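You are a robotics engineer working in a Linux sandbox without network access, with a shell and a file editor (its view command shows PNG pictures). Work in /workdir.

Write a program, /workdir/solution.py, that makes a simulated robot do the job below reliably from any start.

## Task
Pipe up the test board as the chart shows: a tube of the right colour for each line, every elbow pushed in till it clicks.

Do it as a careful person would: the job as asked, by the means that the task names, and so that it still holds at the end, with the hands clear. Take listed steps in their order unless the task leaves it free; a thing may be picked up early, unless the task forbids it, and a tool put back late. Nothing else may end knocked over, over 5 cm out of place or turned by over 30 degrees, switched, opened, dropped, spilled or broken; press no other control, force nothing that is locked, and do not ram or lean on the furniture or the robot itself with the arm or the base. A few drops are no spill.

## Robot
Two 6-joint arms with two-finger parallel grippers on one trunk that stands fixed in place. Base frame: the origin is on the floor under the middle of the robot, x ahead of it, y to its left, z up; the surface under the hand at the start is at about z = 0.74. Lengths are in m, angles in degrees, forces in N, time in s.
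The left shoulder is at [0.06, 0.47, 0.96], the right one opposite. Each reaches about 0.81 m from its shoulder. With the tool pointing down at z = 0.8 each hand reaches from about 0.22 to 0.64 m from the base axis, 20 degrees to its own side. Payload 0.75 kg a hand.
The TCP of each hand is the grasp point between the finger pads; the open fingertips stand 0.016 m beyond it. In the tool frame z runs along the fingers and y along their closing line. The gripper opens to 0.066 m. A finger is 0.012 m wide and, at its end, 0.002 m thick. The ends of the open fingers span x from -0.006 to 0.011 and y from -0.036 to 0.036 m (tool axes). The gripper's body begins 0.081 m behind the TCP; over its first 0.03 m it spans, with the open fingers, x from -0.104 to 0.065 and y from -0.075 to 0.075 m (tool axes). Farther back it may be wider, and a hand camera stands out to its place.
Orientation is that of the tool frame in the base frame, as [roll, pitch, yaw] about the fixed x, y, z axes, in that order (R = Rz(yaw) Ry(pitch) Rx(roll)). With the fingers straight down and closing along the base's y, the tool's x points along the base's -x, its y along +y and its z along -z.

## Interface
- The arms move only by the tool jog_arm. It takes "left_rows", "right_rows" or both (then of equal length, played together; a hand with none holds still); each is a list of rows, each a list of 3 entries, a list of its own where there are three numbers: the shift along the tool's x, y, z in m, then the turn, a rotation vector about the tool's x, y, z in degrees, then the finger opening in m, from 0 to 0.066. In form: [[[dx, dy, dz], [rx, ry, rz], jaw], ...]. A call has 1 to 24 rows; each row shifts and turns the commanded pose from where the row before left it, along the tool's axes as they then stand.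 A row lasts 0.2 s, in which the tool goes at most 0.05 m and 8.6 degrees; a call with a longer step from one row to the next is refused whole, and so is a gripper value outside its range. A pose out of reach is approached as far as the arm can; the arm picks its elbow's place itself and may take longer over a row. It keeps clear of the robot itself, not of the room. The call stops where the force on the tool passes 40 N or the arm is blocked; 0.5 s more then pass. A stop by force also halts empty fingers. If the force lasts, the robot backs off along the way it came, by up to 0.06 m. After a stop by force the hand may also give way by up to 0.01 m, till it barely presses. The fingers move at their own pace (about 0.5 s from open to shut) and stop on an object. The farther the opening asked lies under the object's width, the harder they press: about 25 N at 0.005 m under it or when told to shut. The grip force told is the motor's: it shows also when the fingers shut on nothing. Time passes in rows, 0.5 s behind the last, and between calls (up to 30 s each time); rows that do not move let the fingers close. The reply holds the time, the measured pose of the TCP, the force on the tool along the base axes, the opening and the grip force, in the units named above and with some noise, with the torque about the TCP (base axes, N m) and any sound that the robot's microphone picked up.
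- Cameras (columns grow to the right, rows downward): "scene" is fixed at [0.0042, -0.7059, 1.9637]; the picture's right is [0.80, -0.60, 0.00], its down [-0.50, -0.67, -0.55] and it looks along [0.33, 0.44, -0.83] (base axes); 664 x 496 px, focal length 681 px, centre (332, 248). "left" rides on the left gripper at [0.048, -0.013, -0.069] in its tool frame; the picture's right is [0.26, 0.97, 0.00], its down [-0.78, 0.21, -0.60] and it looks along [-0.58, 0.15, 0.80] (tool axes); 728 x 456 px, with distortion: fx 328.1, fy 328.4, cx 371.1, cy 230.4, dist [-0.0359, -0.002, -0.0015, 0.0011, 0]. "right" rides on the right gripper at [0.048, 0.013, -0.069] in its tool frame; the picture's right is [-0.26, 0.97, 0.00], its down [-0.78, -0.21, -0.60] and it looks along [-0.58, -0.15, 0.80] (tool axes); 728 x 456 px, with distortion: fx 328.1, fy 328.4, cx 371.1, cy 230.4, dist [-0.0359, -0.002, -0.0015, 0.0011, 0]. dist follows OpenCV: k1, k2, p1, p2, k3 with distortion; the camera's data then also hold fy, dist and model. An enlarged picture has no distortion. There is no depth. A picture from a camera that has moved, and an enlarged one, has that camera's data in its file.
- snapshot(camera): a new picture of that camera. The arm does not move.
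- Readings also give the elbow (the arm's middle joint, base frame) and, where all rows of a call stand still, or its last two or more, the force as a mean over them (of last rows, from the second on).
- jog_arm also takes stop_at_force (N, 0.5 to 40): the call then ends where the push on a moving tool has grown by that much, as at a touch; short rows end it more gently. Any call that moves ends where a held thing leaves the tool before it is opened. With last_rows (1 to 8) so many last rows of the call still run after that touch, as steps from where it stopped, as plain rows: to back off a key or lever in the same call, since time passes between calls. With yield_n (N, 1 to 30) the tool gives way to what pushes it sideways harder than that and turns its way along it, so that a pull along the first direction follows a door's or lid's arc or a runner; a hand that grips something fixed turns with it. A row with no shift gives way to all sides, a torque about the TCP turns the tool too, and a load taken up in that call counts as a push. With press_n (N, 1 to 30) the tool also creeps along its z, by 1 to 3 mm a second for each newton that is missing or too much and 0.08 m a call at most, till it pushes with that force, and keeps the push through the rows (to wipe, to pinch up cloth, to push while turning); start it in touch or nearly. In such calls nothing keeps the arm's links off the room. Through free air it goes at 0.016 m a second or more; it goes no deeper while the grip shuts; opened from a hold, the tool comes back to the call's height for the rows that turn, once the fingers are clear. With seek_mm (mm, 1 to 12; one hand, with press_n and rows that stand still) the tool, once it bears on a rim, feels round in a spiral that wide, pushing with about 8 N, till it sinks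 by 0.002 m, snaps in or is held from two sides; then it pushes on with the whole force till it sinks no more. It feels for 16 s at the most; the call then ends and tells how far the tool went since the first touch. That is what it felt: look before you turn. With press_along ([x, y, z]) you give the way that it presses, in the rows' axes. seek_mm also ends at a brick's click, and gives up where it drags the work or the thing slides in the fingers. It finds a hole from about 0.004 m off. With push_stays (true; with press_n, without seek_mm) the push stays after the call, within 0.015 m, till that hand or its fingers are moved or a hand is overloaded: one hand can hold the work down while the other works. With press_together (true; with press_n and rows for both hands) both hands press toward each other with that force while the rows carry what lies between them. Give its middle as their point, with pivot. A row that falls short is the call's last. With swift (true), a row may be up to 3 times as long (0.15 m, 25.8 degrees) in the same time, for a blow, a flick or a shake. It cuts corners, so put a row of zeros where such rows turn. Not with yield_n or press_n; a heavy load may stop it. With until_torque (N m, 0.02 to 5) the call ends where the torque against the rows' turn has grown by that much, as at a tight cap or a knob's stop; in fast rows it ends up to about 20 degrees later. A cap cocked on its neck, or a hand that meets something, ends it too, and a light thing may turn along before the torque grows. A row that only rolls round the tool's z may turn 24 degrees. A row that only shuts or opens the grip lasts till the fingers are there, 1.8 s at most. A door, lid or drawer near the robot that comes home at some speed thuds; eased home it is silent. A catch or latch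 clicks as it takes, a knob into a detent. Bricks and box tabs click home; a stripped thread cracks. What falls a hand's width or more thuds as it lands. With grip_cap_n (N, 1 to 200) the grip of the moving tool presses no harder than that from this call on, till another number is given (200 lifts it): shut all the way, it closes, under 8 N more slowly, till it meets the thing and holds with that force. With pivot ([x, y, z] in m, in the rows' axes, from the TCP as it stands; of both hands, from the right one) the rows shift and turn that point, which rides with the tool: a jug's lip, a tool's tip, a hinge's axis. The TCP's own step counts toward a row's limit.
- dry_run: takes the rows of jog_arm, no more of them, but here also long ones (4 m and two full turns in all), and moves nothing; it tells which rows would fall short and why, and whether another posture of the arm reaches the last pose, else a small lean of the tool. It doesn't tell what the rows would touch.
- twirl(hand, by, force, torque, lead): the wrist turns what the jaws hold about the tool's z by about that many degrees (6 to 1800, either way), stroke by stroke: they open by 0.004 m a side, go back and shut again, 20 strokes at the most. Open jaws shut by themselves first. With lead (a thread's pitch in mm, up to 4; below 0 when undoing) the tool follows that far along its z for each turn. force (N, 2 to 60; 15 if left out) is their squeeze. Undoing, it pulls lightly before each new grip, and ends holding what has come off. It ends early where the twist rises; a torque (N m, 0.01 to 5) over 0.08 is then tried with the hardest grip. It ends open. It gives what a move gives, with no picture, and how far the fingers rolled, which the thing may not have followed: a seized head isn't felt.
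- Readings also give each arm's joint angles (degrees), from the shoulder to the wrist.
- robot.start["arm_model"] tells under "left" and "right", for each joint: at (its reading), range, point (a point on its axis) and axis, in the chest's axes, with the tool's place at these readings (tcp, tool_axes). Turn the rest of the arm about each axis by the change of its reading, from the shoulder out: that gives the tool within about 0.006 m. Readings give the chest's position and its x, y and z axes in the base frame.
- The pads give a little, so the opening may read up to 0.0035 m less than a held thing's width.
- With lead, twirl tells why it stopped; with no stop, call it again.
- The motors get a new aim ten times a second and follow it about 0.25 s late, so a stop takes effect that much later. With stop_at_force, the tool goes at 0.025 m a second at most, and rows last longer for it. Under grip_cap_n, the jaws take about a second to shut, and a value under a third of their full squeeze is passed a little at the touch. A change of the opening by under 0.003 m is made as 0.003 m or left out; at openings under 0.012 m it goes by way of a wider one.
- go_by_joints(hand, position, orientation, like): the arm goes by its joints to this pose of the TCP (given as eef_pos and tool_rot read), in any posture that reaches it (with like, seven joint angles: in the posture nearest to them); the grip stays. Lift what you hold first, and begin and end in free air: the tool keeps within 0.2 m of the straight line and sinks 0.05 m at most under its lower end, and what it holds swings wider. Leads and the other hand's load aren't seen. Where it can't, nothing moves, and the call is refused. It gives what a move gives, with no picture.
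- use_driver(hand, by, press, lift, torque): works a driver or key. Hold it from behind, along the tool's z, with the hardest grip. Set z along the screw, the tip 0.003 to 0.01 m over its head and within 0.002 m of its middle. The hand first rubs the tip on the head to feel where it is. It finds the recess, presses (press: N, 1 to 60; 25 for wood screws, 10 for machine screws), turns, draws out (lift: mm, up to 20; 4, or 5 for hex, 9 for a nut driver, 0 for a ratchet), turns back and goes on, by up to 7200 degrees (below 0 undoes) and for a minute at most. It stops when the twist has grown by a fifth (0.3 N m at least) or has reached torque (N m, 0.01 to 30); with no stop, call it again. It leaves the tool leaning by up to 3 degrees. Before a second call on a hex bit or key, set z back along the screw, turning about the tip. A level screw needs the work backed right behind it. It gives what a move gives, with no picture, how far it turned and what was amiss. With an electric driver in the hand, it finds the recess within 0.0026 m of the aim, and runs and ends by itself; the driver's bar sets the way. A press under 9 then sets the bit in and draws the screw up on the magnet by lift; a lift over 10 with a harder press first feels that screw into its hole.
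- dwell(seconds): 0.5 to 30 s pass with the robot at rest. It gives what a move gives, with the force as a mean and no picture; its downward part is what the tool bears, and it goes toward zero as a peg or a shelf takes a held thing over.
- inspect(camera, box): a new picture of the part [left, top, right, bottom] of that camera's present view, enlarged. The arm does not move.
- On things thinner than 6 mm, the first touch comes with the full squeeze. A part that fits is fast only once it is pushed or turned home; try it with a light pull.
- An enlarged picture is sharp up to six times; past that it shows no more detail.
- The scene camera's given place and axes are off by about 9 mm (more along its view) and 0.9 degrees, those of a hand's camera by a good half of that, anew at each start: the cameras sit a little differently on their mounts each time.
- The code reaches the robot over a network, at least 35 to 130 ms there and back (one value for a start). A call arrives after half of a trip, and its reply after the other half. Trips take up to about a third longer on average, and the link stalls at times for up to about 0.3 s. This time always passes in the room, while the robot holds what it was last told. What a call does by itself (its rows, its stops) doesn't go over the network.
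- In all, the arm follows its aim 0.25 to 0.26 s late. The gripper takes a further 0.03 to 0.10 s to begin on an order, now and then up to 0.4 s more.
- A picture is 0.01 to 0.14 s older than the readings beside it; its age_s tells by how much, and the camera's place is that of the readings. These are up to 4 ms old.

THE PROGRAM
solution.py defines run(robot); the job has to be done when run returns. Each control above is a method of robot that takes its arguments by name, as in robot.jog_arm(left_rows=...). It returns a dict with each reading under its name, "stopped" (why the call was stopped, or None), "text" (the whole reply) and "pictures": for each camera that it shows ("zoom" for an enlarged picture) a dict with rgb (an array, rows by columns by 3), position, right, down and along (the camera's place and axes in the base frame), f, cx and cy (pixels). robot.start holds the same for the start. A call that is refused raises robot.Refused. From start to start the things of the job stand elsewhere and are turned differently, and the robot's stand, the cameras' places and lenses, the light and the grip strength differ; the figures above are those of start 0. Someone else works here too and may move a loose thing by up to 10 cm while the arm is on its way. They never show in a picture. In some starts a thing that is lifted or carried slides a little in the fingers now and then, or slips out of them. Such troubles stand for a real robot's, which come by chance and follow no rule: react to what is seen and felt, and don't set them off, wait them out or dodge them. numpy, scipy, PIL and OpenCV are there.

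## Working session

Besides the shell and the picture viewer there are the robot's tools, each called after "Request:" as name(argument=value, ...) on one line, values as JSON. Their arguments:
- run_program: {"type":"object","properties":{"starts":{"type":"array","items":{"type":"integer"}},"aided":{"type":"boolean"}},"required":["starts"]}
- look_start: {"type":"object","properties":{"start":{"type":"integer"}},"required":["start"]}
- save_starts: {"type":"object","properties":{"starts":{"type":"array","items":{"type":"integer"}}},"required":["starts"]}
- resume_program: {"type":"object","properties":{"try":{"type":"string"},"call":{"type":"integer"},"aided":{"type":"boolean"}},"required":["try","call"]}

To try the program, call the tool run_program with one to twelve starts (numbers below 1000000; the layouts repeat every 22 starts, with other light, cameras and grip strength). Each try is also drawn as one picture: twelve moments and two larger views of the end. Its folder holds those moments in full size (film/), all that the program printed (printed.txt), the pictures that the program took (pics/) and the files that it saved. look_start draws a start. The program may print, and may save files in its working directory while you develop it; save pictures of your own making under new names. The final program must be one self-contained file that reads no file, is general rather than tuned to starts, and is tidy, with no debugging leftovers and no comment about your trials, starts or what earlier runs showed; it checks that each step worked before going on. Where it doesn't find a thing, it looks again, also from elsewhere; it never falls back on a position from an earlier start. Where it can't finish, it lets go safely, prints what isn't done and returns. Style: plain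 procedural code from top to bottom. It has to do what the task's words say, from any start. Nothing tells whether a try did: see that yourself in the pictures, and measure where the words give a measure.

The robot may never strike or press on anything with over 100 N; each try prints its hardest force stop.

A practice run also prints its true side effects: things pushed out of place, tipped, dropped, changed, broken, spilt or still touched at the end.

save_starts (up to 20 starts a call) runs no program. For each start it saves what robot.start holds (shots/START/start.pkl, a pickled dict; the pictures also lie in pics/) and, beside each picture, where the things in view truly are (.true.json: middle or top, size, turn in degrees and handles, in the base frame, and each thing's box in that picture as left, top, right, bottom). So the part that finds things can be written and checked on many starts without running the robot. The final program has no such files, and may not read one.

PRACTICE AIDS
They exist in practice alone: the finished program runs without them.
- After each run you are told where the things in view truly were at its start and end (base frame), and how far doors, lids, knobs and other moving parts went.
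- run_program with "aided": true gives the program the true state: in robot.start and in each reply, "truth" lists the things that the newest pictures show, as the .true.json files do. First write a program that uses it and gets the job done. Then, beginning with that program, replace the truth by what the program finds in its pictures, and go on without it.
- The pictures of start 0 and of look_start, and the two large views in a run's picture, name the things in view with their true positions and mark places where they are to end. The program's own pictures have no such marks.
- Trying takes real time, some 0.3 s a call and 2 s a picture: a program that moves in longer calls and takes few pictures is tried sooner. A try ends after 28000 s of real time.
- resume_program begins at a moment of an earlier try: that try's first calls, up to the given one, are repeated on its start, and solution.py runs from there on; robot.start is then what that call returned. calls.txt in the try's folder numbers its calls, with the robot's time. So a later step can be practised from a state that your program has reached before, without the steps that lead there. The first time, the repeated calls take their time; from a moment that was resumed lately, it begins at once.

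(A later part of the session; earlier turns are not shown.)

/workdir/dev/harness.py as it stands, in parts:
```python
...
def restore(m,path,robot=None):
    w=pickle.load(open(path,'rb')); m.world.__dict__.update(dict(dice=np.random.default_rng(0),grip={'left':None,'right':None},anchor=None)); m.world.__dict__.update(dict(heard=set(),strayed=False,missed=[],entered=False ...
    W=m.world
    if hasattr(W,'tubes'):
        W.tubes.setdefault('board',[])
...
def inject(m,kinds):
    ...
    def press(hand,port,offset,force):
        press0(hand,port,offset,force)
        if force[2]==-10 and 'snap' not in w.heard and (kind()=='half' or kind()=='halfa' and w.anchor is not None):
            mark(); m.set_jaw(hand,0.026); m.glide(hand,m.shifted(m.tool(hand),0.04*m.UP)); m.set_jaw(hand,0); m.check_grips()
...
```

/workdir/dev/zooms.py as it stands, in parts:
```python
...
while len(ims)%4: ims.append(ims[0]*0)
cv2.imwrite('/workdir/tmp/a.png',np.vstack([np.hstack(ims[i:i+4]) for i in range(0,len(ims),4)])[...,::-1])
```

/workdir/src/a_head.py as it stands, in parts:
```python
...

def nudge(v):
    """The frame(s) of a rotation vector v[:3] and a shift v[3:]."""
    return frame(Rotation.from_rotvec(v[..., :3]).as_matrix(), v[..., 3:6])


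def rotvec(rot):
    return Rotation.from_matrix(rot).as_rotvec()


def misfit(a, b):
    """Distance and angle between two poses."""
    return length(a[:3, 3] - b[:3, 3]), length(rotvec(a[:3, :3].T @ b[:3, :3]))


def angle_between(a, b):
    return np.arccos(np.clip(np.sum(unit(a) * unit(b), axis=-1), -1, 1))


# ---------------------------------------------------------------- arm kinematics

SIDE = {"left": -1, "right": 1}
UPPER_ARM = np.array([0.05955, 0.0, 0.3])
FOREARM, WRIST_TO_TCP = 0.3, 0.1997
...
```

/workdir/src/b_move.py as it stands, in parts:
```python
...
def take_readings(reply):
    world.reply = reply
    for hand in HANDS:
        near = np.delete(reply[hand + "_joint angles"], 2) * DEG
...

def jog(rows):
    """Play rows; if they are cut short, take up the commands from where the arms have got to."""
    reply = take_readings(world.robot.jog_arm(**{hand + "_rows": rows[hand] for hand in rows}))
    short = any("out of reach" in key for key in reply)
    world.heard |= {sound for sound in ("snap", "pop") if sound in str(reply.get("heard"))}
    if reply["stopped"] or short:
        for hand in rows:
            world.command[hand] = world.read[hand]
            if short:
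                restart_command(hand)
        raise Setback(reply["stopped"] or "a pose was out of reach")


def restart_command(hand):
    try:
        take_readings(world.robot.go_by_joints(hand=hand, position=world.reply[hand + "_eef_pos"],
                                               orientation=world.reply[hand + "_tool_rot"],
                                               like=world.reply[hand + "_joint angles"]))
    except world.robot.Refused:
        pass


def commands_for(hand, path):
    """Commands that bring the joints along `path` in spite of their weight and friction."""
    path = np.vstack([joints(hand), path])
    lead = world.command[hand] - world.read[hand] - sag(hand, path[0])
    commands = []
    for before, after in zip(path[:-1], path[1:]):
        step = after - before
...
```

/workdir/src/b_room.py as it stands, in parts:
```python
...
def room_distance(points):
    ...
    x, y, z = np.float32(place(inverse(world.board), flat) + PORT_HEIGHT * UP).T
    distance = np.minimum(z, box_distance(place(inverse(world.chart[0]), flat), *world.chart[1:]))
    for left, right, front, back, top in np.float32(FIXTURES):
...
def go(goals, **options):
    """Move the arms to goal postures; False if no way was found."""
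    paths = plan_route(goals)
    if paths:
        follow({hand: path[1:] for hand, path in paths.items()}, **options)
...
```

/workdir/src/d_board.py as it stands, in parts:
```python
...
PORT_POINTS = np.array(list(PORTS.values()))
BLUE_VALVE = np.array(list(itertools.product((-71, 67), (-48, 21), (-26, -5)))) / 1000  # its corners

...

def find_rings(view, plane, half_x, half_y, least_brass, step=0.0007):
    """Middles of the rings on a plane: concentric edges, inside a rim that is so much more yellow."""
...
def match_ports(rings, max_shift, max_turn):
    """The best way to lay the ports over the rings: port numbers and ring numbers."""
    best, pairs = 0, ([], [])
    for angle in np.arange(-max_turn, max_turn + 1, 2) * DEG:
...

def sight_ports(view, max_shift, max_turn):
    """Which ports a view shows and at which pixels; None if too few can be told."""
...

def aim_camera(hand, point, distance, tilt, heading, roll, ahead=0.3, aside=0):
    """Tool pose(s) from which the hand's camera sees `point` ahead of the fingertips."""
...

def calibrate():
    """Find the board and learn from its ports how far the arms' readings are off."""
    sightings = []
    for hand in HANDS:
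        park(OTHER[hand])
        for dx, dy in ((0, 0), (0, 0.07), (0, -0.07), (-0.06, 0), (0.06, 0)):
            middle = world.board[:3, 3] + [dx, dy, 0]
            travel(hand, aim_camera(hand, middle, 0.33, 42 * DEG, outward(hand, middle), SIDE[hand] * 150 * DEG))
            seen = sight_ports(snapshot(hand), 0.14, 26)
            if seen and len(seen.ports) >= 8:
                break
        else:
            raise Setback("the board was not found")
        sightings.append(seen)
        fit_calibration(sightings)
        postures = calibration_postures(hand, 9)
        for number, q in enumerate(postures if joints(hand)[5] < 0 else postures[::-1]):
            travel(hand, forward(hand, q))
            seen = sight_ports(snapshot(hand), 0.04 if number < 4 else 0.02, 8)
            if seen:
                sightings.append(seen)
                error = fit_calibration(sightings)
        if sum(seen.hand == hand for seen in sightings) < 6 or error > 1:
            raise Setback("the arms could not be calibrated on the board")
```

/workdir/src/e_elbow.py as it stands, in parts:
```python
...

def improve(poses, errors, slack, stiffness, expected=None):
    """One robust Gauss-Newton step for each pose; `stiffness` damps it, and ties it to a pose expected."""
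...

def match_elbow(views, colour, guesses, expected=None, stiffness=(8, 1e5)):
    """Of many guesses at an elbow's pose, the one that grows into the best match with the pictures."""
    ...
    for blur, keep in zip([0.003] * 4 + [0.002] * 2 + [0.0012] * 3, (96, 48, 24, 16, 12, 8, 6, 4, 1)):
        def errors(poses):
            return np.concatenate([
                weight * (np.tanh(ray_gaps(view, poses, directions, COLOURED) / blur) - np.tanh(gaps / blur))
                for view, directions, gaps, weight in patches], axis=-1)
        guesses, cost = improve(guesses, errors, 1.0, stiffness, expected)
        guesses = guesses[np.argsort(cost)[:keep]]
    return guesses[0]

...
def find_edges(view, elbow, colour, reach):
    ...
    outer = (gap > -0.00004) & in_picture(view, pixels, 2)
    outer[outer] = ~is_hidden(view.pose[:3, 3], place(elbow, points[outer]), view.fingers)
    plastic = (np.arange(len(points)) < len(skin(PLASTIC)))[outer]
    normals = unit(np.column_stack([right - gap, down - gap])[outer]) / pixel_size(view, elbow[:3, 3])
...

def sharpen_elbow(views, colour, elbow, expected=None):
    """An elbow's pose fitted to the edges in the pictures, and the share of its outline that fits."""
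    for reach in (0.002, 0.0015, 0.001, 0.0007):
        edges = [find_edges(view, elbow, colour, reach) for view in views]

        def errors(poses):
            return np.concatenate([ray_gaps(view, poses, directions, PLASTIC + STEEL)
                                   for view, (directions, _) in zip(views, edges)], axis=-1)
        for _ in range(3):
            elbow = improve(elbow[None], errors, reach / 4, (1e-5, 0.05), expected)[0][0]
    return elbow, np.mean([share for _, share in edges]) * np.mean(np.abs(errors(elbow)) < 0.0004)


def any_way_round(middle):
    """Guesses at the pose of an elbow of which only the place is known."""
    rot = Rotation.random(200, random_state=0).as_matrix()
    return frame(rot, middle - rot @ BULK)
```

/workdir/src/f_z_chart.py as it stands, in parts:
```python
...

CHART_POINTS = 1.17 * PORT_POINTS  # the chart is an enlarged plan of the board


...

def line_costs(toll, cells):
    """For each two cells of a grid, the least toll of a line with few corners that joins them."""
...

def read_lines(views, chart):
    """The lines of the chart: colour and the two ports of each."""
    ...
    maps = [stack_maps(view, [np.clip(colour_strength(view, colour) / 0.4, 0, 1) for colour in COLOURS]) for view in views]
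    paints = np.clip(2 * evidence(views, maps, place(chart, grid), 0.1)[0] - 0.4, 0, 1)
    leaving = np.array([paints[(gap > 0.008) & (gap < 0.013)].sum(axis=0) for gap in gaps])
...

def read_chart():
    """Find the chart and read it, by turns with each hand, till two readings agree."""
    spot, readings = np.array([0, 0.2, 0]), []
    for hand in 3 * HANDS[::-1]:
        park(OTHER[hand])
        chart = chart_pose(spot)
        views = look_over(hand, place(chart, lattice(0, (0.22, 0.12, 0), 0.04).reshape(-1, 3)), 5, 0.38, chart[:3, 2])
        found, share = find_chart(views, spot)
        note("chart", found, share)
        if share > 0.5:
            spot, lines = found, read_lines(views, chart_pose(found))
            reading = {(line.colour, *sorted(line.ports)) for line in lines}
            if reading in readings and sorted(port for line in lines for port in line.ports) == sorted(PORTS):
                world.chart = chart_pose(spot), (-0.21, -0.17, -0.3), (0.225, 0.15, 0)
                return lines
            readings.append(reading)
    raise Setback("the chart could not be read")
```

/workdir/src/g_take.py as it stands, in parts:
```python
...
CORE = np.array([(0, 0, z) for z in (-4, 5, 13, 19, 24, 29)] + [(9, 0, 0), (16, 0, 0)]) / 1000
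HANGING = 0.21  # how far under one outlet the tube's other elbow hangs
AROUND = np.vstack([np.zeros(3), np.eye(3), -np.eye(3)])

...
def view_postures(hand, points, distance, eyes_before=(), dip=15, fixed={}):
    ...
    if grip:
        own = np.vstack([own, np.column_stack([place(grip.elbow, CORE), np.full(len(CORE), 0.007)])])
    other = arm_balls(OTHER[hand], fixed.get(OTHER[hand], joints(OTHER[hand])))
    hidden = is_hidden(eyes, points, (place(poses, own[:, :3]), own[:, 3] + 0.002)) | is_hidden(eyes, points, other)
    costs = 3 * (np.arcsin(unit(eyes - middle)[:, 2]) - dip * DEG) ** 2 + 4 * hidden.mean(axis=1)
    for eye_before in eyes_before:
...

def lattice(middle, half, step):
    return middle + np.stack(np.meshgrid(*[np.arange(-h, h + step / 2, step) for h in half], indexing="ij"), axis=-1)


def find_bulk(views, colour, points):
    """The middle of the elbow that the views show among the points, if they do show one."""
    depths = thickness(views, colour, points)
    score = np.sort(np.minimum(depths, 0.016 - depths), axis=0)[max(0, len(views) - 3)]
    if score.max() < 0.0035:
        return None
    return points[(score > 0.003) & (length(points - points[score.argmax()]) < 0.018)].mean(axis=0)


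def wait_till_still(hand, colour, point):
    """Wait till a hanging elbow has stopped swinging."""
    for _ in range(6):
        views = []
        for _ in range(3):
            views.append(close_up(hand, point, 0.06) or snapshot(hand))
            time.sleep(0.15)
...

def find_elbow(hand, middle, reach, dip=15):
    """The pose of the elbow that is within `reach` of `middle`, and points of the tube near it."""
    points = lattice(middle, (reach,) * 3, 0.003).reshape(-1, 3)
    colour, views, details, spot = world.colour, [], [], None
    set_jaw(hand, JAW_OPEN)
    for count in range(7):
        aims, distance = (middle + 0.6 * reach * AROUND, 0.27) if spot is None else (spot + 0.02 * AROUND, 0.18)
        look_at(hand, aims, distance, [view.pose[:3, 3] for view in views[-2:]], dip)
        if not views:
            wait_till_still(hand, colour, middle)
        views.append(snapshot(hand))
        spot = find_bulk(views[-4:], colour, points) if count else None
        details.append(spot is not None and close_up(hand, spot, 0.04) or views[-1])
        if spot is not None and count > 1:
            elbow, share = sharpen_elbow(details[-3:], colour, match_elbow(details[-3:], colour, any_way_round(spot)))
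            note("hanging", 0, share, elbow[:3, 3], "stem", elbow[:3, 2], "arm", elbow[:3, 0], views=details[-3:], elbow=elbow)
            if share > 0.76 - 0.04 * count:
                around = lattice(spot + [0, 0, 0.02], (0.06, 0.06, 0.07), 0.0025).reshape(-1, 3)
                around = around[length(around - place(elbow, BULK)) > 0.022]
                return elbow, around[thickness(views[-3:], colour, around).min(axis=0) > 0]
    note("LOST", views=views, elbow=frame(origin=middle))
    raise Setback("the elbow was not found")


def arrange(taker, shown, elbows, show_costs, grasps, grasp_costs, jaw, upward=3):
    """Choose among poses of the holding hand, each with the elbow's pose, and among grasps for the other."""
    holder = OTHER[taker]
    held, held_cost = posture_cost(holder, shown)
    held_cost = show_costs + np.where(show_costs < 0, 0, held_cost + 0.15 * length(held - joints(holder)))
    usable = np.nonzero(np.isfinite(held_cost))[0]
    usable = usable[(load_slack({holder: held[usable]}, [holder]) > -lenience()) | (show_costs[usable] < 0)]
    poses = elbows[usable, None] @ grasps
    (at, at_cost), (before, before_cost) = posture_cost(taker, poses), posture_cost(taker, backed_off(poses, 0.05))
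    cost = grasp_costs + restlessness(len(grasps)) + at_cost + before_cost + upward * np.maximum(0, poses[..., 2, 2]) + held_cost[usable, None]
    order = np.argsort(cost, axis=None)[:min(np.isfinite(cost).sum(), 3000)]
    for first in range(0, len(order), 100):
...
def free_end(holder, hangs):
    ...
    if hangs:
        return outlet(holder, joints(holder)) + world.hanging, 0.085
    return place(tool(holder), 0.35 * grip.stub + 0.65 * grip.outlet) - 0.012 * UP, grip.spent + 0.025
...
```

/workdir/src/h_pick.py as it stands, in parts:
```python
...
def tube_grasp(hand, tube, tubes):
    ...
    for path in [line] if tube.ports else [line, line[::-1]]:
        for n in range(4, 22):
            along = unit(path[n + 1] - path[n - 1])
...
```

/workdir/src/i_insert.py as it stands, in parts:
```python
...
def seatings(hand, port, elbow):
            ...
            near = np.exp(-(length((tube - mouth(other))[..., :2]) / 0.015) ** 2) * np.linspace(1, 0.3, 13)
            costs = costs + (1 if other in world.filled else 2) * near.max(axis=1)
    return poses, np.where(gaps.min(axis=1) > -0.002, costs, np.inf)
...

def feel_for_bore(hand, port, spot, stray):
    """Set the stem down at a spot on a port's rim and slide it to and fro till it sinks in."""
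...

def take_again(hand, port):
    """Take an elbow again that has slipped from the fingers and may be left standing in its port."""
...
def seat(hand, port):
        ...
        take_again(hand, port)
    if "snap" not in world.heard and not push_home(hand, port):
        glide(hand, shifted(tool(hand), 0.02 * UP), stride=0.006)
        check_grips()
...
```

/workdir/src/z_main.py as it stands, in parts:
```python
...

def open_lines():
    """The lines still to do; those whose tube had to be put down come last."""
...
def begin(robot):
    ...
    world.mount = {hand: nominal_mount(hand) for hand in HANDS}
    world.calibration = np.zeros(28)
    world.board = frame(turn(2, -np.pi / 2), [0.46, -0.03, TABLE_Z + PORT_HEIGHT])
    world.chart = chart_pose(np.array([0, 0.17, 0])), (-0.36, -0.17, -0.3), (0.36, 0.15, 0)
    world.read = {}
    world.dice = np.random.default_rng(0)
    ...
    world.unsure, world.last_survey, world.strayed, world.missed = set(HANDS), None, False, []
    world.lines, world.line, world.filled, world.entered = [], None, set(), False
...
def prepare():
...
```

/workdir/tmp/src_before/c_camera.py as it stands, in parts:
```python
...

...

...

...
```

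```bash
cd /workdir; rm -rf tmp/src_before; cp -r src tmp/src_before; cat > tmp/e.py <<'EOT'
from ed import edit
edit('a_head.py',
(('def nudge(v):','def misfit('),'''def nudge(v):
    """The frame(s) of a rotation vector v[:3] and a shift v[3:6]."""
    rot = Rotation.from_rotvec(v[..., :3].reshape(-1, 3)).as_matrix()
    return frame(rot.reshape(v.shape[:-1] + (3, 3)), v[..., 3:6])


def rotvec(rot):
    return Rotation.from_matrix(rot).as_rotvec()


def nudge_between(a, b):
    """The six numbers of the nudge that takes the frame(s) a to b."""
    step = inverse(a) @ b
    return np.concatenate([rotvec(step[..., :3, :3]), step[..., :3, 3]], axis=-1)


'''),
('''

# ---------------------------------------------------------------- arm kinematics
''','''

def lattice(middle, half, step):
    return middle + np.stack(np.meshgrid(*[np.arange(-h, h + step / 2, step) for h in half], indexing="ij"), axis=-1)


def improve(x, errors, slack, stiffness):
    """One robust Gauss-Newton step for the unknowns x, which `stiffness` ties to zero; and their cost before it."""
    probes = 0.0002 * np.eye(len(stiffness) + 1, len(stiffness), -1)
    error = errors(x[..., None, :] + probes)
    error, slope = error[..., 0, :], (error[..., 1:, :] - error[..., :1, :]) / 0.0002
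    weighted = slope / (1 + (error[..., None, :] / slack) ** 2)
    step = np.linalg.solve(weighted @ np.swapaxes(slope, -1, -2) + np.diag(stiffness),
                           weighted @ error[..., None] + (stiffness * x)[..., None])[..., 0]
    return x - step, np.log1p((error / slack) ** 2).sum(axis=-1) + x ** 2 @ stiffness / slack ** 2


# ---------------------------------------------------------------- arm kinematics
'''))
edit('b_move.py',
('''    world.reply = reply
''','''    world.reply, world.still = reply, False
'''),
(('def jog(rows):','def commands_for('),'''def jog(rows):
    """Play rows; if they are cut short, give the arms a known command again."""
    reply = take_readings(world.robot.jog_arm(**{hand + "_rows": rows[hand] for hand in rows}))
    world.heard |= {sound for sound in ("snap", "pop") if sound in str(reply.get("heard"))}
    if reply["stopped"] or any("out of reach" in key for key in reply):
        world.command.update({hand: world.read[hand] for hand in rows})
        world.adrift |= set(rows)
        restart_commands()
        raise Setback(reply["stopped"] or "a pose was out of reach")


def restart_commands():
    """Rows only tell steps, so send each arm whose command is in doubt to the pose that it has."""
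    for hand in sorted(world.adrift):
        command = world.read[hand] + sag(hand, world.read[hand])
        pose = forward(hand, command)
        try:
            reply = world.robot.go_by_joints(hand=hand, position=pose[:3, 3].tolist(), like=world.reply[hand + "_joint angles"],
                                             orientation=Rotation.from_matrix(pose[:3, :3]).as_euler("xyz", degrees=True).tolist())
        except world.robot.Refused:
            note("REFUSED", hand)
            continue
        world.command[hand] = command
        if not take_readings(reply)["stopped"]:
            world.adrift.discard(hand)


'''))
edit('b_room.py',
('''    paths = plan_route(goals)
''','''    restart_commands()
    paths = plan_route(goals)
'''))
edit('c_camera.py',
('''def snapshot(hand):
''','''def come_to_rest():
    """Pictures are older than their readings, so let the last move die away before taking one."""
    if not world.still:
        time.sleep(0.5)
        world.still = True


def snapshot(hand):
    come_to_rest()
'''),
('''    return make_view(hand, world.robot.inspect(''','''    come_to_rest()
    return make_view(hand, world.robot.inspect('''))
edit('d_board.py',
('''BLUE_VALVE =''','''CHART_POINTS = 1.17 * PORT_POINTS  # the chart is an enlarged plan of the board
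BLUE_VALVE ='''),
('''def find_rings(''','''def chart_pose(board, spots):
    """The plane of a chart that stands at x, y from its usual place behind the board, and is turned by z."""
    foot = frame(turn(2, spots[..., 2]), spots * FLAT + [0, 0.2, -PORT_HEIGHT])
    return board @ foot @ frame(turn(0, 60 * DEG)) @ frame(origin=(0, 0.161, 0))


def find_rings('''),
(('def sight_ports(','def aim_camera('),'''def sighting(view, thing, points, pixels):
    """A record that a view shows points of the board or the chart at these pixels."""
    return Record(hand=view.hand, read=view.read, lens=Record(focal=view.focal, centre=view.centre, dist=view.dist),
                  thing=thing, points=points, pixels=pixels)


def sight_ports(view, max_shift, max_turn):
    rings = find_rings(view, world.board, 0.125 + max_shift, 0.1 + max_shift, 0.04)
    ports, found = match_ports(rings, max_shift, max_turn)
    return sighting(view, "board", PORT_POINTS[ports], project(view, place(world.board, rings[found])))


def fit_calibration():
    """Fit the poses of board and chart, the joints' zero errors and the cameras' seats to all sightings."""
    arm_spread = [1 * DEG, 0.6 * DEG, 0.8 * DEG, 2.5 * DEG, 2 * DEG, 2.5 * DEG] + [0.4 * DEG] * 3 + [0.005] * 3
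    spreads = np.array([0.3, 0.1, 0.1, 0.0007] + 2 * arm_spread + [0.1, 0.1, 0.3])

    def unpack(x):
        board = frame(turn(2, x[..., 0] - np.pi / 2), x[..., 1:4] + [0.46, -0.03, TABLE_Z + PORT_HEIGHT])
        arms = {hand: (x[..., at:at + 6], nominal_mount(hand) @ nudge(x[..., at + 6:at + 12])) for hand, at in zip(HANDS, (4, 16))}
        return {"board": board, "chart": chart_pose(board, x[..., 28:])}, arms

    def errors(x):
        things, arms = unpack(x)
        return np.concatenate([
            project(seen.lens, place(things[seen.thing], seen.points),
                    forward(seen.hand, seen.read + arms[seen.hand][0]) @ arms[seen.hand][1]) - seen.pixels
            for seen in world.sightings], axis=1).reshape(len(x), -1)

    for slack in (30, 10, 3, 1.5, 1, 1, 1):
        world.calibration = improve(world.calibration, errors, slack, (0.5 / spreads) ** 2)[0]
    things, arms = unpack(world.calibration)
    world.board, world.chart = things["board"], things["chart"]
    for hand in HANDS:
        world.offset[hand], world.mount[hand] = arms[hand]
    return np.median(np.abs(errors(world.calibration[None])))


'''),
(('def calibrate():',None),'''def calibrate():
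    """Find the board and learn from its ports how far the arms' readings are off."""
    world.sightings = []
    for hand in HANDS:
        park(OTHER[hand])
        for dx, dy in ((0, 0), (0, 0.07), (0, -0.07), (-0.06, 0), (0.06, 0)):
            middle = world.board[:3, 3] + [dx, dy, 0]
            travel(hand, aim_camera(hand, middle, 0.33, 42 * DEG, outward(hand, middle), SIDE[hand] * 150 * DEG))
            seen = sight_ports(snapshot(hand), 0.14, 26)
            if len(seen.points) >= 8:
                break
        else:
            raise Setback("the board was not found")
        world.sightings.append(seen)
        error, postures = fit_calibration(), calibration_postures(hand, 9)
        for number, q in enumerate(postures if joints(hand)[5] < 0 else postures[::-1]):
            travel(hand, forward(hand, q))
            seen = sight_ports(snapshot(hand), 0.04 if number < 4 else 0.02, 8)
            if len(seen.points) >= 6:
                world.sightings.append(seen)
                error = fit_calibration()
        note("calibrated", hand, error)
        if sum(seen.hand == hand for seen in world.sightings) < 6 or error > 0.7:
            raise Setback("the arms could not be calibrated on the board")
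'''),
("best, pairs = 0, ([], [])","best, pairs = 0, np.zeros((2, 0), int)"))
edit('b_room.py',("box_distance(place(inverse(world.chart[0]), flat), *world.chart[1:])","box_distance(place(inverse(world.chart), flat), *world.chart_box)"))
edit('f_z_chart.py',
(('CHART_POINTS = ','def line_costs('),'''def find_chart(views):
    """Fit the chart to the circles that the views show and align them with it; False if too few are found."""
    plane, maps, circles = world.chart @ np.diag([1.4, 1.4, 1.4, 1]), [], []
    for view in views:
        blank = np.ones(view.rgb.shape[:2], np.uint8)
        pixels = project(view, place(plane, find_rings(view, plane, 0.25, 0.14, -1)))
        circles.append(pixels[in_picture(view, pixels)])
        blank[tuple(circles[-1].round().astype(int).T[::-1])] = 0
        maps.append(cv2.distanceTransform(blank, cv2.DIST_L2, 5))
    spot = world.calibration[28:]
    for half, step, blur in (((0.18, 0.09, 0.12), 0.008, 9), ((0.028,) * 3, 0.004, 6), ((0.008,) * 3, 0.002, 4)):
        spots = spot + lattice(0, half, step).reshape(-1, 3) * [1, 1, 4]
        near = [stack_maps(view, [np.exp(-(image / blur) ** 2)]) for view, image in zip(views, maps)]
        score = evidence(views, near, place(chart_pose(world.board, spots), CHART_POINTS), 0.3)[0].mean(axis=(1, 2))
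        spot = spots[score.argmax()]
    note("chart", spot, score.max())
    if score.max() < 0.5:
        return False
    world.calibration[28:], world.chart = spot, chart_pose(world.board, spot)
    world.chart_box = (-0.21, -0.17, -0.3), (0.225, 0.15, 0)
    world.sightings += [align_with_chart(view, pixels) for view, pixels in zip(views, circles) if len(pixels)]
    return True


def align_with_chart(view, circles):
    """Correct a view's pose so that the chart's ports fall on the circles seen, and tell which those are."""
    points, given, x = place(world.chart, CHART_POINTS), view.pose, np.zeros(6)
    for slack in (6, 6, 4, 3, 2, 1.5):
        nearest = circles[length(project(view, points)[:, None] - circles).argmin(axis=1)]
        x = improve(x, lambda x: (project(view, points, given @ nudge(x)) - nearest).reshape(len(x), -1), slack, np.repeat([1e3, 1e4], 3))[0]
        view.pose = given @ nudge(x)
    found = length(project(view, points) - nearest) < 1.5
    return sighting(view, "chart", CHART_POINTS[found], nearest[found])


'''),
("def read_lines(views, chart):","def read_lines(views):"),("place(chart, grid)","place(world.chart, grid)"),
(('def read_chart():',None),'''def read_chart():
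    """Read the chart, by turns with each hand, till two readings agree; its circles also improve the calibration."""
    readings = []
    for hand in 3 * HANDS[::-1]:
        park(OTHER[hand])
        face = place(world.chart, lattice(0, (0.22, 0.12, 0), 0.04).reshape(-1, 3))
        views = look_over(hand, face, 7, 0.38, world.chart[:3, 2])
        if find_chart(views):
            lines = read_lines(views)
            error = fit_calibration()
            note("calibrated", error)
            reading = {(line.colour, *sorted(line.ports)) for line in lines}
            if reading in readings and sorted(port for line in lines for port in line.ports) == sorted(PORTS):
                return lines
            readings.append(reading)
    raise Setback("the chart could not be read")
'''))
edit('z_main.py',
("    world.calibration = np.zeros(28)\n","    world.calibration = np.zeros(31)\n"),
("    world.chart = chart_pose(np.array([0, 0.17, 0])), (-0.36, -0.17, -0.3), (0.36, 0.15, 0)\n","    world.chart, world.chart_box = chart_pose(world.board, np.zeros(3)), ((-0.36, -0.17, -0.3), (0.36, 0.15, 0.03))\n"),
("    world.command = dict(world.read)\n","    world.command, world.adrift = dict(world.read), set(HANDS)\n"))
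edit('e_elbow.py',
(('def improve(','def match_elbow('),''),
("""        def errors(poses):
            return np.concatenate([
                weight * (np.tanh(ray_gaps(view, poses, directions, COLOURED) / blur) - np.tanh(gaps / blur))
                for view, directions, gaps, weight in patches], axis=-1)
        guesses, cost = improve(guesses, errors, 1.0, stiffness, expected)
        guesses = guesses[np.argsort(cost)[:keep]]
""","""        origin = guesses if expected is None else expected

        def errors(x):
            poses = origin[..., None, :, :] @ nudge(x)
            return np.concatenate([
                weight * (np.tanh(ray_gaps(view, poses, directions, COLOURED) / blur) - np.tanh(gaps / blur))
                for view, directions, gaps, weight in patches], axis=-1)
        x, cost = improve(nudge_between(origin, guesses), errors, 1.0, np.repeat(stiffness, 3))
        guesses = (origin @ nudge(x))[np.argsort(cost)[:keep]]
"""),
("""    outer[outer] = ~is_hidden(view.pose[:3, 3], place(elbow, points[outer]), view.fingers)
""","""    rim = place(elbow, points[outer])
    outer[outer] = ~is_hidden(view.pose[:3, 3], rim, view.fingers) & (room_distance(rim) > 0.003)
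"""),
(('def sharpen_elbow(','def any_way_round('),'''def sharpen_elbow(views, colour, elbow, expected=None):
    """An elbow's pose fitted to the edges in the pictures, and the share of its outline that fits.

    Each view may show it a little shifted, so that errors in the cameras' places do not turn it."""
    origin = elbow if expected is None else expected
    x = np.append(nudge_between(origin, elbow), np.zeros(3 * len(views)))
    stiffness = np.repeat([1e-5, 0.05] + [3] * len(views), 3)

    def as_seen(x):
        return [shifted(origin @ nudge(x), shift) for shift in np.split(x[..., 6:], len(views), axis=-1)]

    def errors(x):
        return np.concatenate([ray_gaps(view, poses, directions, PLASTIC + STEEL)
                               for view, poses, (directions, _) in zip(views, as_seen(x), edges)], axis=-1)

    for reach in (0.003, 0.002, 0.0015, 0.001, 0.0007):
        edges = [find_edges(view, pose, colour, reach) for view, pose in zip(views, as_seen(x))]
        for _ in range(3):
            x = improve(x, errors, reach / 4, stiffness)[0]
    return origin @ nudge(x), np.mean([share for _, share in edges]) * np.mean(np.abs(errors(x)) < 0.0004)


'''))
edit('g_take.py',(('def lattice(','def find_bulk('),''))
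EOT
dev/py tmp/e.py
python3 - <<'EOT'
import re
p='/workdir/dev/harness.py'; s=open(p).read()
s=s.replace("    W=m.world\n","    W=m.world; W.__dict__.setdefault('adrift',set()); W.__dict__.setdefault('still',False)\n    if isinstance(W.chart,tuple): W.chart,W.chart_box=W.chart[0],W.chart[1:]\n",1)
open(p,'w').write(s)
EOT
cat > tmp/t.py <<'EOT'
# old against new fit on the views over the ports: how far the elbow is out of square, and how the own camera alone compares
from harness import *; import sys,types
new=load(); old=types.ModuleType('old'); [exec(open(f).read(),old.__dict__) for f in sorted(glob.glob('/workdir/tmp/src_before/*.py'))]
from presses import pushes
m=new; out=[]; seen=set()
for c in list(pushes('035'))[int(sys.argv[1])::2]:
    if not any(p[1][2]<=-6 for p in c['p']): continue
    d='/workdir/runs/'+c['run']; f=[f for f in sorted(glob.glob(d+'/v*_refit.pkl')) if int(f.split('/v')[-1][:4])<=c['n']][-1]
    if f in seen: continue
    seen.add(f); vs,elbow,colour=load_views(f)
    if len(vs)<2: continue
    restore(m,[f for f in sorted(glob.glob(d+'/cp*.pkl')) if int(f.split('/cp')[-1][:4])<=c['n']][-1]); h=m.world.line.inserter
    own=[v for v in vs if v.hand==h]; T=own[0].pose@m.inverse(m.world.mount[h]); exp=T@m.squared_up('body',m.inverse(T)@elbow)
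    def ang(E):
        z=T[:3,:3].T@E[:3,2]; return np.degrees([np.arcsin(z[1]),np.arctan2(z[0],z[2])])
    fits=[(elbow,c['fit'][0]),m.sharpen_elbow(vs,colour,exp,exp),m.sharpen_elbow(own,colour,exp,exp),m.sharpen_elbow([v for v in vs if v.hand!=h],colour,exp,exp)]
    out.append((c['run'],c['n'],c['snap'] is not None,[(ang(E),s,m.place(E,m.STEM_TIP)) for E,s in fits],-min(p[2][2] for p in c['p'])))
pickle.dump(out,open(f'/workdir/tmp/fit{sys.argv[1]}.pkl','wb'))
EOT
(dev/py tmp/t.py 0 & dev/py tmp/t.py 1; wait)
cat > tmp/t2.py <<'EOT'
import pickle,numpy as np
O=sum([pickle.load(open(f'/workdir/tmp/fit{i}.pkl','rb')) for i in (0,1)],[])
P=lambda v:np.percentile(np.abs(v),[50,80,95]).round(2)
for name,sel in (('snap',lambda o:o[2]),('jam',lambda o:not o[2] and o[4]>5),('rim',lambda o:not o[2] and o[4]<=5)):
    L=[o for o in O if sel(o)]; print(name,len(L))
    for i,k in enumerate(['old','new','own','helper']):
        print('  ',k,'square',P([o[3][i][0][0] for o in L]),'lean-new',P([o[3][i][0][1]-o[3][1][0][1] for o in L]),'tip-new',P([np.linalg.norm(o[3][i][2]-o[3][1][2])*1000 for o in L]),'share',np.percentile([o[3][i][1] for o in L],[5,20,50]).round(2))
EOT
dev/py tmp/t2.py
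```

```text
snap 160
   old square [0.46 0.91 1.31] lean-new [0.15 0.4  1.36] tip-new [0.15 0.31 1.09] share [0.59 0.7  0.82]
   new square [0.4  0.84 1.5 ] lean-new [0. 0. 0.] tip-new [0. 0. 0.] share [0.59 0.71 0.83]
   own square [0.39 0.93 1.48] lean-new [0.83 1.72 4.89] tip-new [0.83 1.67 2.97] share [0.57 0.76 0.86]
   helper square [0.82 2.07 3.92] lean-new [0.35 1.37 3.7 ] tip-new [0.88 2.04 3.35] share [0.47 0.7  0.83]
jam 46
   old square [0.4  1.15 1.69] lean-new [0.19 0.62 1.74] tip-new [0.19 0.68 1.61] share [0.51 0.58 0.71]
   new square [0.61 1.19 2.19] lean-new [0. 0. 0.] tip-new [0. 0. 0.] share [0.51 0.63 0.71]
   own square [0.51 1.26 2.53] lean-new [1.14 2.09 8.29] tip-new [1.17 2.36 5.35] share [0.42 0.62 0.8 ]
   helper square [1.13 2.47 5.54] lean-new [0.54 1.16 3.8 ] tip-new [1.04 2.25 4.78] share [0.32 0.56 0.75]
rim 41
   old square [0.47 0.87 1.91] lean-new [0.24 0.89 5.35] tip-new [0.18 0.66 2.45] share [0.57 0.63 0.72]
   new square [0.47 0.98 2.2 ] lean-new [0. 0. 0.] tip-new [0. 0. 0.] share [0.56 0.64 0.73]
   own square [0.4  0.73 1.49] lean-new [1.24 3.14 6.38] tip-new [1.2  2.18 2.95] share [0.53 0.66 0.87]
   helper square [0.92 3.27 7.98] lean-new [0.56 2.71 5.66] tip-new [1.11 2.87 5.21] share [0.44 0.56 0.7 ]
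```

```bash
cd /workdir; cat > tmp/e.py <<'EOT'
from ed import edit
edit('g_take.py',
("HANGING = 0.21 ","HANGING = 0.2 "),
("""        own = np.vstack([own, np.column_stack([place(grip.elbow, CORE), np.full(len(CORE), 0.007)])])
    other = arm_balls(OTHER[hand], fixed.get(OTHER[hand], joints(OTHER[hand])))
    hidden = is_hidden(eyes, points, (place(poses, own[:, :3]), own[:, 3] + 0.002)) | is_hidden(eyes, points, other)
""","""        own = np.vstack([own, np.column_stack([place(grip.elbow, CORE), np.full(len(CORE), 0.007)]),
                         np.column_stack([place(grip.elbow, LEAD[0]), LEAD[1]])])
    q, shown = fixed.get(OTHER[hand], joints(OTHER[hand])), world.grip[OTHER[hand]]
    hidden = (is_hidden(eyes, points, (place(poses, own[:, :3]), own[:, 3] + 0.002))
              | is_hidden(eyes, points, arm_balls(OTHER[hand], q)))
    if shown and shown.kind != "tube":
        hidden |= is_hidden(eyes, points, (place(forward(OTHER[hand], q) @ shown.elbow, LEAD[0]), LEAD[1]))
"""),
("AROUND = np.vstack","LEAD = np.outer([0.02, 0.03, 0.042, 0.056], [1, 0, 0]), np.array([0.006, 0.009, 0.013, 0.018])  # where its tube may run\nAROUND = np.vstack"),
(('def find_bulk(','def wait_till_still('),'''def elbow_votes(view, points):
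    """For each point: 1 if the view shows something as thick as an elbow there, -1 if not, 0 if it cannot tell."""
    pixels, scale = project(view, points), pixel_size(view, points)
    inside = depth_in(has_colour(view, world.colour))
    size = 2 * int(0.01 / max(np.median(scale), 0.0002)) + 1
    depth, widest = (sample(image, pixels) * scale for image in (inside, cv2.dilate(inside, np.ones((size, size)))))
    votes = np.clip((depth - 0.003) / 0.002, -1, 1)
    dark = sample(softened(view).max(axis=-1), pixels) < 55
    return np.where((votes < 0) & dark, -0.3, votes) * (in_picture(view, pixels) & (scale > 0) & ((widest < 0.011) | (votes < 0)))


def search_space(middle, reach):
    """Points within reach of `middle` at which a free elbow of the tube in work can be."""
    points = lattice(middle, (reach,) * 3, 0.004).reshape(-1, 3)
    points = points[length(points - middle) < reach]
    possible = room_distance(points) > 0.004
    for port in world.filled:
        possible &= length(points - seat_of(port) + BULK[2] * UP) > 0.017
    for hand in holders():
        possible &= length(points - outlet(hand, joints(hand))) < TUBE_LENGTH - 0.015
        if world.grip[hand].kind != "tube":
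            possible &= length(points - place(held_elbow(hand), BULK)) > 0.024
    return points[possible]


'''),
(('def find_elbow(','def arrange('),'''def find_elbow(hand, middle, reach, dip=15):
    """The pose of the elbow that is within `reach` of `middle`, and points of the tube near it."""
    points, colour = search_space(middle, reach), world.colour
    if not len(points):
        raise Setback("there is no room for the elbow where it should be")
    score, views, details, spot = -0.5 * (length(points - middle) / reach) ** 2, [], [], middle
    set_jaw(hand, JAW_OPEN)
    for count in range(9):
        sure = count > 1 and score.max() > 1.1
        look_at(hand, spot + (0.02 if sure else min(reach, 0.05)) * AROUND, 0.18 if sure or reach < 0.03 else 0.28,
                [view.pose[:3, 3] for view in views[-2:]], dip)
        if not views:
            wait_till_still(hand, colour, middle)
        views.append(snapshot(hand))
        score += elbow_votes(views[-1], points)
        spot = points[(score > score.max() - 0.5) & (length(points - points[score.argmax()]) < 0.018)].mean(axis=0)
        note("spot", spot - middle, score.max())
        if score.max() < 1.1:
            continue
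        details.append(close_up(hand, spot, 0.04) or views[-1])
        shown = [view for view in views + details if thickness([view], colour, spot[None]).min() > 0.001]
        shown = list({view.read.round(2).tobytes(): view for view in shown}.values())[-3:]
        if len(shown) == 3:
            elbow, share = sharpen_elbow(shown, colour, match_elbow(shown, colour, any_way_round(spot)))
            note("hanging", 0, share, elbow[:3, 3], "stem", elbow[:3, 2], "arm", elbow[:3, 0], views=shown, elbow=elbow)
            if share > 0.76 - 0.04 * min(count, 6):
                around = lattice(spot + [0, 0, 0.02], (0.06, 0.06, 0.07), 0.0025).reshape(-1, 3)
                around = around[length(around - place(elbow, BULK)) > 0.022]
                return elbow, around[thickness(views[-3:], colour, around).min(axis=0) > 0]
            score[length(points - spot) < 0.025] -= 1.5 * (share < 0.3)
    note("LOST", views=views, elbow=frame(origin=middle))
    raise Setback("the elbow was not found")


'''),
("world.hanging, 0.085","world.hanging, 0.17"))
edit('g_take.py',
("""        details.append(close_up(hand, spot, 0.04) or views[-1])
        shown = [view for view in views + details if thickness([view], colour, spot[None]).min() > 0.001]
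        shown = list({view.read.round(2).tobytes(): view for view in shown}.values())[-3:]
""","""        details[-1] = close_up(hand, spot, 0.04) or views[-1]
        shown = [view for view in details if thickness([view], colour, spot[None]).min() > 0.001][-3:]
"""),
("""        views.append(snapshot(hand))
        score +=""","""        views.append(snapshot(hand))
        details.append(views[-1])
        score +="""))
edit('i_insert.py',
("(1 if other in world.filled else 2) * near","(1 if other in world.filled else 5) * near"),
(('def feel_for_bore(','def take_again('),'''def see_at_port(hand, port):
    """Measure where the held elbow is from a port, with both cameras."""
    middle = (mouth(port) + held_elbow(hand)[:3, 3]) / 2
    see_held(hand, [aligned_on(close_up(side, middle, 0.04), port) for side in HANDS])


def brush_aside(hand, port):
    """Circle round a port with the stem, to push away any tube that runs over it."""
    start = world.dice.uniform(0, 2 * np.pi)
    circle = [0.013 * turn(2, start + angle)[:, 0] for angle in np.arange(0, 400, 30) * DEG]
    q, margin = solve_joints(hand, np.array([upright(hand, port, spot + 0.004 * UP) for spot in [0] + circle + [0]]))
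    follow({hand: q[margin > -2 * DEG]}, stride=0.008)


def feel_for_bore(hand, port, stray):
    """Set the stem down on a port and slide it to and fro till it sinks in."""
    for height in (0.007, 0.003, 0.002, 0.002, 0.002):
        glide(hand, upright(hand, port, height * UP), stride=0.006)
        if height < 0.005 and length(stem_tip(hand, port)[:2]) < 0.0015:
            break
    note("above", np.zeros(3), stem_tip(hand, port) * 1000)
    press(hand, port, stem_tip(hand, port) * FLAT, -3 * UP)
    rim = -0.0022
    for sweep in range(5):
        tip = stem_tip(hand, port)
        if tip[2] < rim:
            if length(tip[:2]) > 0.0045:
                break
            for force in (8, 12):
                press(hand, port, stem_tip(hand, port), -force * UP)
            tip = stem_tip(hand, port)
            if tip[2] < -0.0052:
                return True
            rim = tip[2]
        if sweep == 4 or tip[2] > 0.002 and sweep > 1:
            break
        through = world.dice.normal(0, stray * (sweep > 0), 3) * FLAT
        way = unit(through - tip * FLAT) * (length(tip[:2]) > 0.0015 or sweep > 0)
        press(hand, port, through + 0.001 * way + min(tip[2], 0) * UP, 1.5 * way - 4.5 * UP)
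    return False


def enter(hand, port):
    """Put the held elbow's stem into the mouth of a port."""
    world.bearing = over_port(hand, port)
    see_held(hand, views_of_held(hand))
    for attempt in range(4):
        glide(hand, upright(hand, port, 0.014 * UP), stride=0.01)
        if attempt > 1 or port in world.stubborn:
            brush_aside(hand, port)
        see_at_port(hand, port)
        if feel_for_bore(hand, port, 0.001 + 0.0003 * attempt):
            return
        glide(hand, upright(hand, port, stem_tip(hand, port) * FLAT + 0.008 * UP), stride=0.006)
    glide(hand, shifted(tool(hand), 0.04 * UP), stride=0.02)
    raise Setback(f"the stem did not find its way into port {port}")


def ease(hand):
    """Loosen the grip for a moment, so that the elbow can right itself in the bore."""
    jog({hand: [[[0, 0, 0], [0, 0, 0], 0]] * 3}, grip_cap_n=4)
    note("eased", opening(hand), world.reply[hand + "_grasp_force"])
    jog({hand: [[[0, 0, 0], [0, 0, 0], 0]] * 3}, grip_cap_n=200)
    note("regripped", opening(hand), world.reply[hand + "_grasp_force"])


def push_home(hand, port):
    """Push straight down with a growing force till the elbow clicks, righting it where it sticks; True if it did."""
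    for attempt, forces in enumerate(((14, 17), (12, 16, 19), (12, 16, 20), (16, 20, 24))):
        if attempt or length(stem_tip(hand, port)[:2]) > 0.0015:
            if attempt > 1:
                ease(hand)
            see_at_port(hand, port)
            note("righted", attempt, stem_tip(hand, port) * 1000, held_elbow(hand)[:2, 2] / DEG)
        over = stem_tip(hand, port) * FLAT
        for force in forces:
            if "snap" not in world.heard and -0.003 > stem_tip(hand, port)[2] > -SEATED - 0.002:
                press(hand, port, over + stem_tip(hand, port)[2] * UP, -force * UP)
        press(hand, port, stem_tip(hand, port), np.zeros(3))
        if "snap" in world.heard:
            return True
    world.stubborn.add(port)
    return False


'''),
("""    if "snap" not in world.heard and not push_home(hand, port):
""","""    if "snap" in world.heard and world.grip[hand]:
        press(hand, port, stem_tip(hand, port), np.zeros(3))
    elif "snap" not in world.heard and not push_home(hand, port):
"""))
edit('b_move.py',("def jog(rows):","def jog(rows, **options):"),("for hand in rows}))","for hand in rows}, **options))"))
edit('h_pick.py',("range(4, 22)","range(4, min(22, len(path) - 6))"))
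edit('z_main.py',("world.lines, world.line, world.filled, world.entered = [], None, set(), False","world.lines, world.line, world.filled, world.stubborn, world.entered = [], None, set(), set(), False"),
("            world.lines = read_chart()\n","            world.lines = in_order(read_chart())\n"),
("def open_lines():",'''def in_order(lines):
    """The lines, those first whose ports would be covered by the tubes of the others."""
    ends = np.array([[PORTS[port] for port in line.ports] for line in lines])
    chords = np.linspace(ends[:, 0], ends[:, 1], 20, axis=1)
    covers = np.exp(-(length(chords[:, None, None] - ends[:, :, None]).min(axis=-1) / 0.03) ** 2).sum(axis=-1)
    return [lines[n] for n in np.argsort(covers.sum(axis=1) - covers.sum(axis=0))]


def open_lines():'''))
EOT
dev/py tmp/e.py; sed -i "s/W.__dict__.setdefault('still',False)/W.__dict__.setdefault('still',False); W.__dict__.setdefault('stubborn',set())/; s/force\[2\]==-10/force[2]==-12/" dev/harness.py
cat > tmp/t.py <<'EOT'
# the new search on the pictures of searches that failed
from harness import *; import cv2
m=load(); m.note=lambda *a,**k:None; W=m.world; ims=[]
for a in '27@267 27@1642 35@1800 19@806 11@2341 112@944 11@2721 111@3315 112@2425 35@2660 11@600 110@1230 110@1474 112@683 113@1156 14@3228 35@1192 14@3274'.split():
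    s,n=a.split('@'); d=f'/workdir/runs/035_start{s}'
    vs,elbow,colour=load_views(f'{d}/v{int(n):04d}_LOST.pkl'); restore(m,f'{d}/cp{int(n):04d}.pkl'); h=m.holders()[0]
    mid=elbow[:3,3]; reach=0.17 if W.grip[h].kind!='tube' else W.grip[h].spent+0.025
    t=time.time(); P=m.search_space(mid,reach); sc=-0.5*(m.length(P-mid)/reach)**2; out=[]
    for v in vs:
        sc+=m.elbow_votes(v,P); spot=P[sc.argmax()]; out.append(round(float(sc.max()),1))
    print(a,W.grip[h].kind,len(P),out,((spot-mid)*1000).round(),round(time.time()-t,1))
    vs=sorted(vs,key=lambda v:-m.elbow_votes(v,spot[None])[0])[:2]
    for v in vs:
        p=m.project(v,spot[None])[0]; im=cv2.getRectSubPix(v.rgb,(190,190),tuple(np.clip(p,0,[727,455]))); cv2.circle(im,(95,95),25,(255,0,255),1); cv2.putText(im,a,(3,15),0,0.55,(255,0,255),2); ims.append(im)
cv2.imwrite('/workdir/tmp/a.png',np.vstack([np.hstack(ims[i:i+6]) for i in range(0,len(ims),6)])[...,::-1])
print([l.ports for l in m.in_order(W.lines)])
EOT
dev/py tmp/t.py
```

```text
27@267 body 179750 [1.0, 1.9, 1.8, 1.5, 1.2, 0.5, 1.5] [-2. 46. 86.] 0.5
27@1642 body 168871 [0.8, 0.5, 0.5, 1.0, 1.0, 1.0, 0.0] [-18.  46. 110.] 0.6
35@1800 body 166784 [0.7, 1.7, 2.7, 3.7, 4.6, 5.6, 6.6] [-22.  -2. 134.] 0.5
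19@806 tube 29824 [0.9, 1.5, 2.2, 3.1, 4.1, 5.1, 4.1] [ 27. -33. -13.] 0.2
11@2341 tube 24313 [0.8, 1.8, 2.8, 3.8, 4.8, 5.8, 6.8] [ 12.  -8. -44.] 0.2
112@944 body 169403 [-0.1, -0.5, -0.4, -0.4, -1.4, -1.6, -1.7] [   6. -138.   94.] 0.5
11@2721 body 175160 [0.6, 1.6, 2.4, 3.4, 4.4, 4.1, 4.1] [ -6.  14. 158.] 0.6
111@3315 body 53743 [0.6, 0.5, 0.2, 0.2, -0.1, -1.1, -0.6] [ 26.  10. 158.] 0.5
112@2425 body 178494 [0.7, 1.7, 2.6, 3.6, 4.6, 5.6, 6.6] [ 14.  30. 142.] 0.5
35@2660 body 176382 [0.8, 0.5, 1.0, 0.7, 1.7, 1.4, 1.6] [-14. -18. 110.] 0.6
11@600 tube 90232 [0.9, 1.8, 2.7, 3.7, 4.7, 5.7, 6.0] [ -4.  56. -68.] 0.3
110@1230 tube 19654 [0.2, 0.0, -0.8, -1.2, -0.4, -1.4, -1.5] [ 29.  -7. -55.] 0.2
110@1474 tube 43078 [0.9, 1.6, 1.1, 2.0, 1.0, 0.7, -0.3] [-35.  29. -51.] 0.2
112@683 tube 134889 [0.9, 0.8, 1.7, 2.4, 3.2, 3.9, 2.9] [-52. -36. -72.] 0.4
113@1156 tube 131318 [0.8, 1.8, 2.6, 3.6, 4.0, 4.5, 5.3] [-43.  33. -87.] 0.4
14@3228 tube 19654 [0.3, 0.0, -0.3, -0.6, -0.9, -0.7, -1.0] [-3.  9.  9.] 0.2
35@1192 tube 155198 [1.0, 1.9, 1.8, 2.2, 3.2, 4.2, 5.2] [107. -17. -45.] 0.4
14@3274 tube 19654 [0.2, -0.2, -0.2, -0.5, -0.8, -1.1, -1.3] [-19.  25.  17.] 0.2
[['OUT', 'X'], ['DOWN', 'B'], ['P', '2'], ['A', 'UP'], ['IN', '1'], ['3', 'G'], ['AUX', 'C']]
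```

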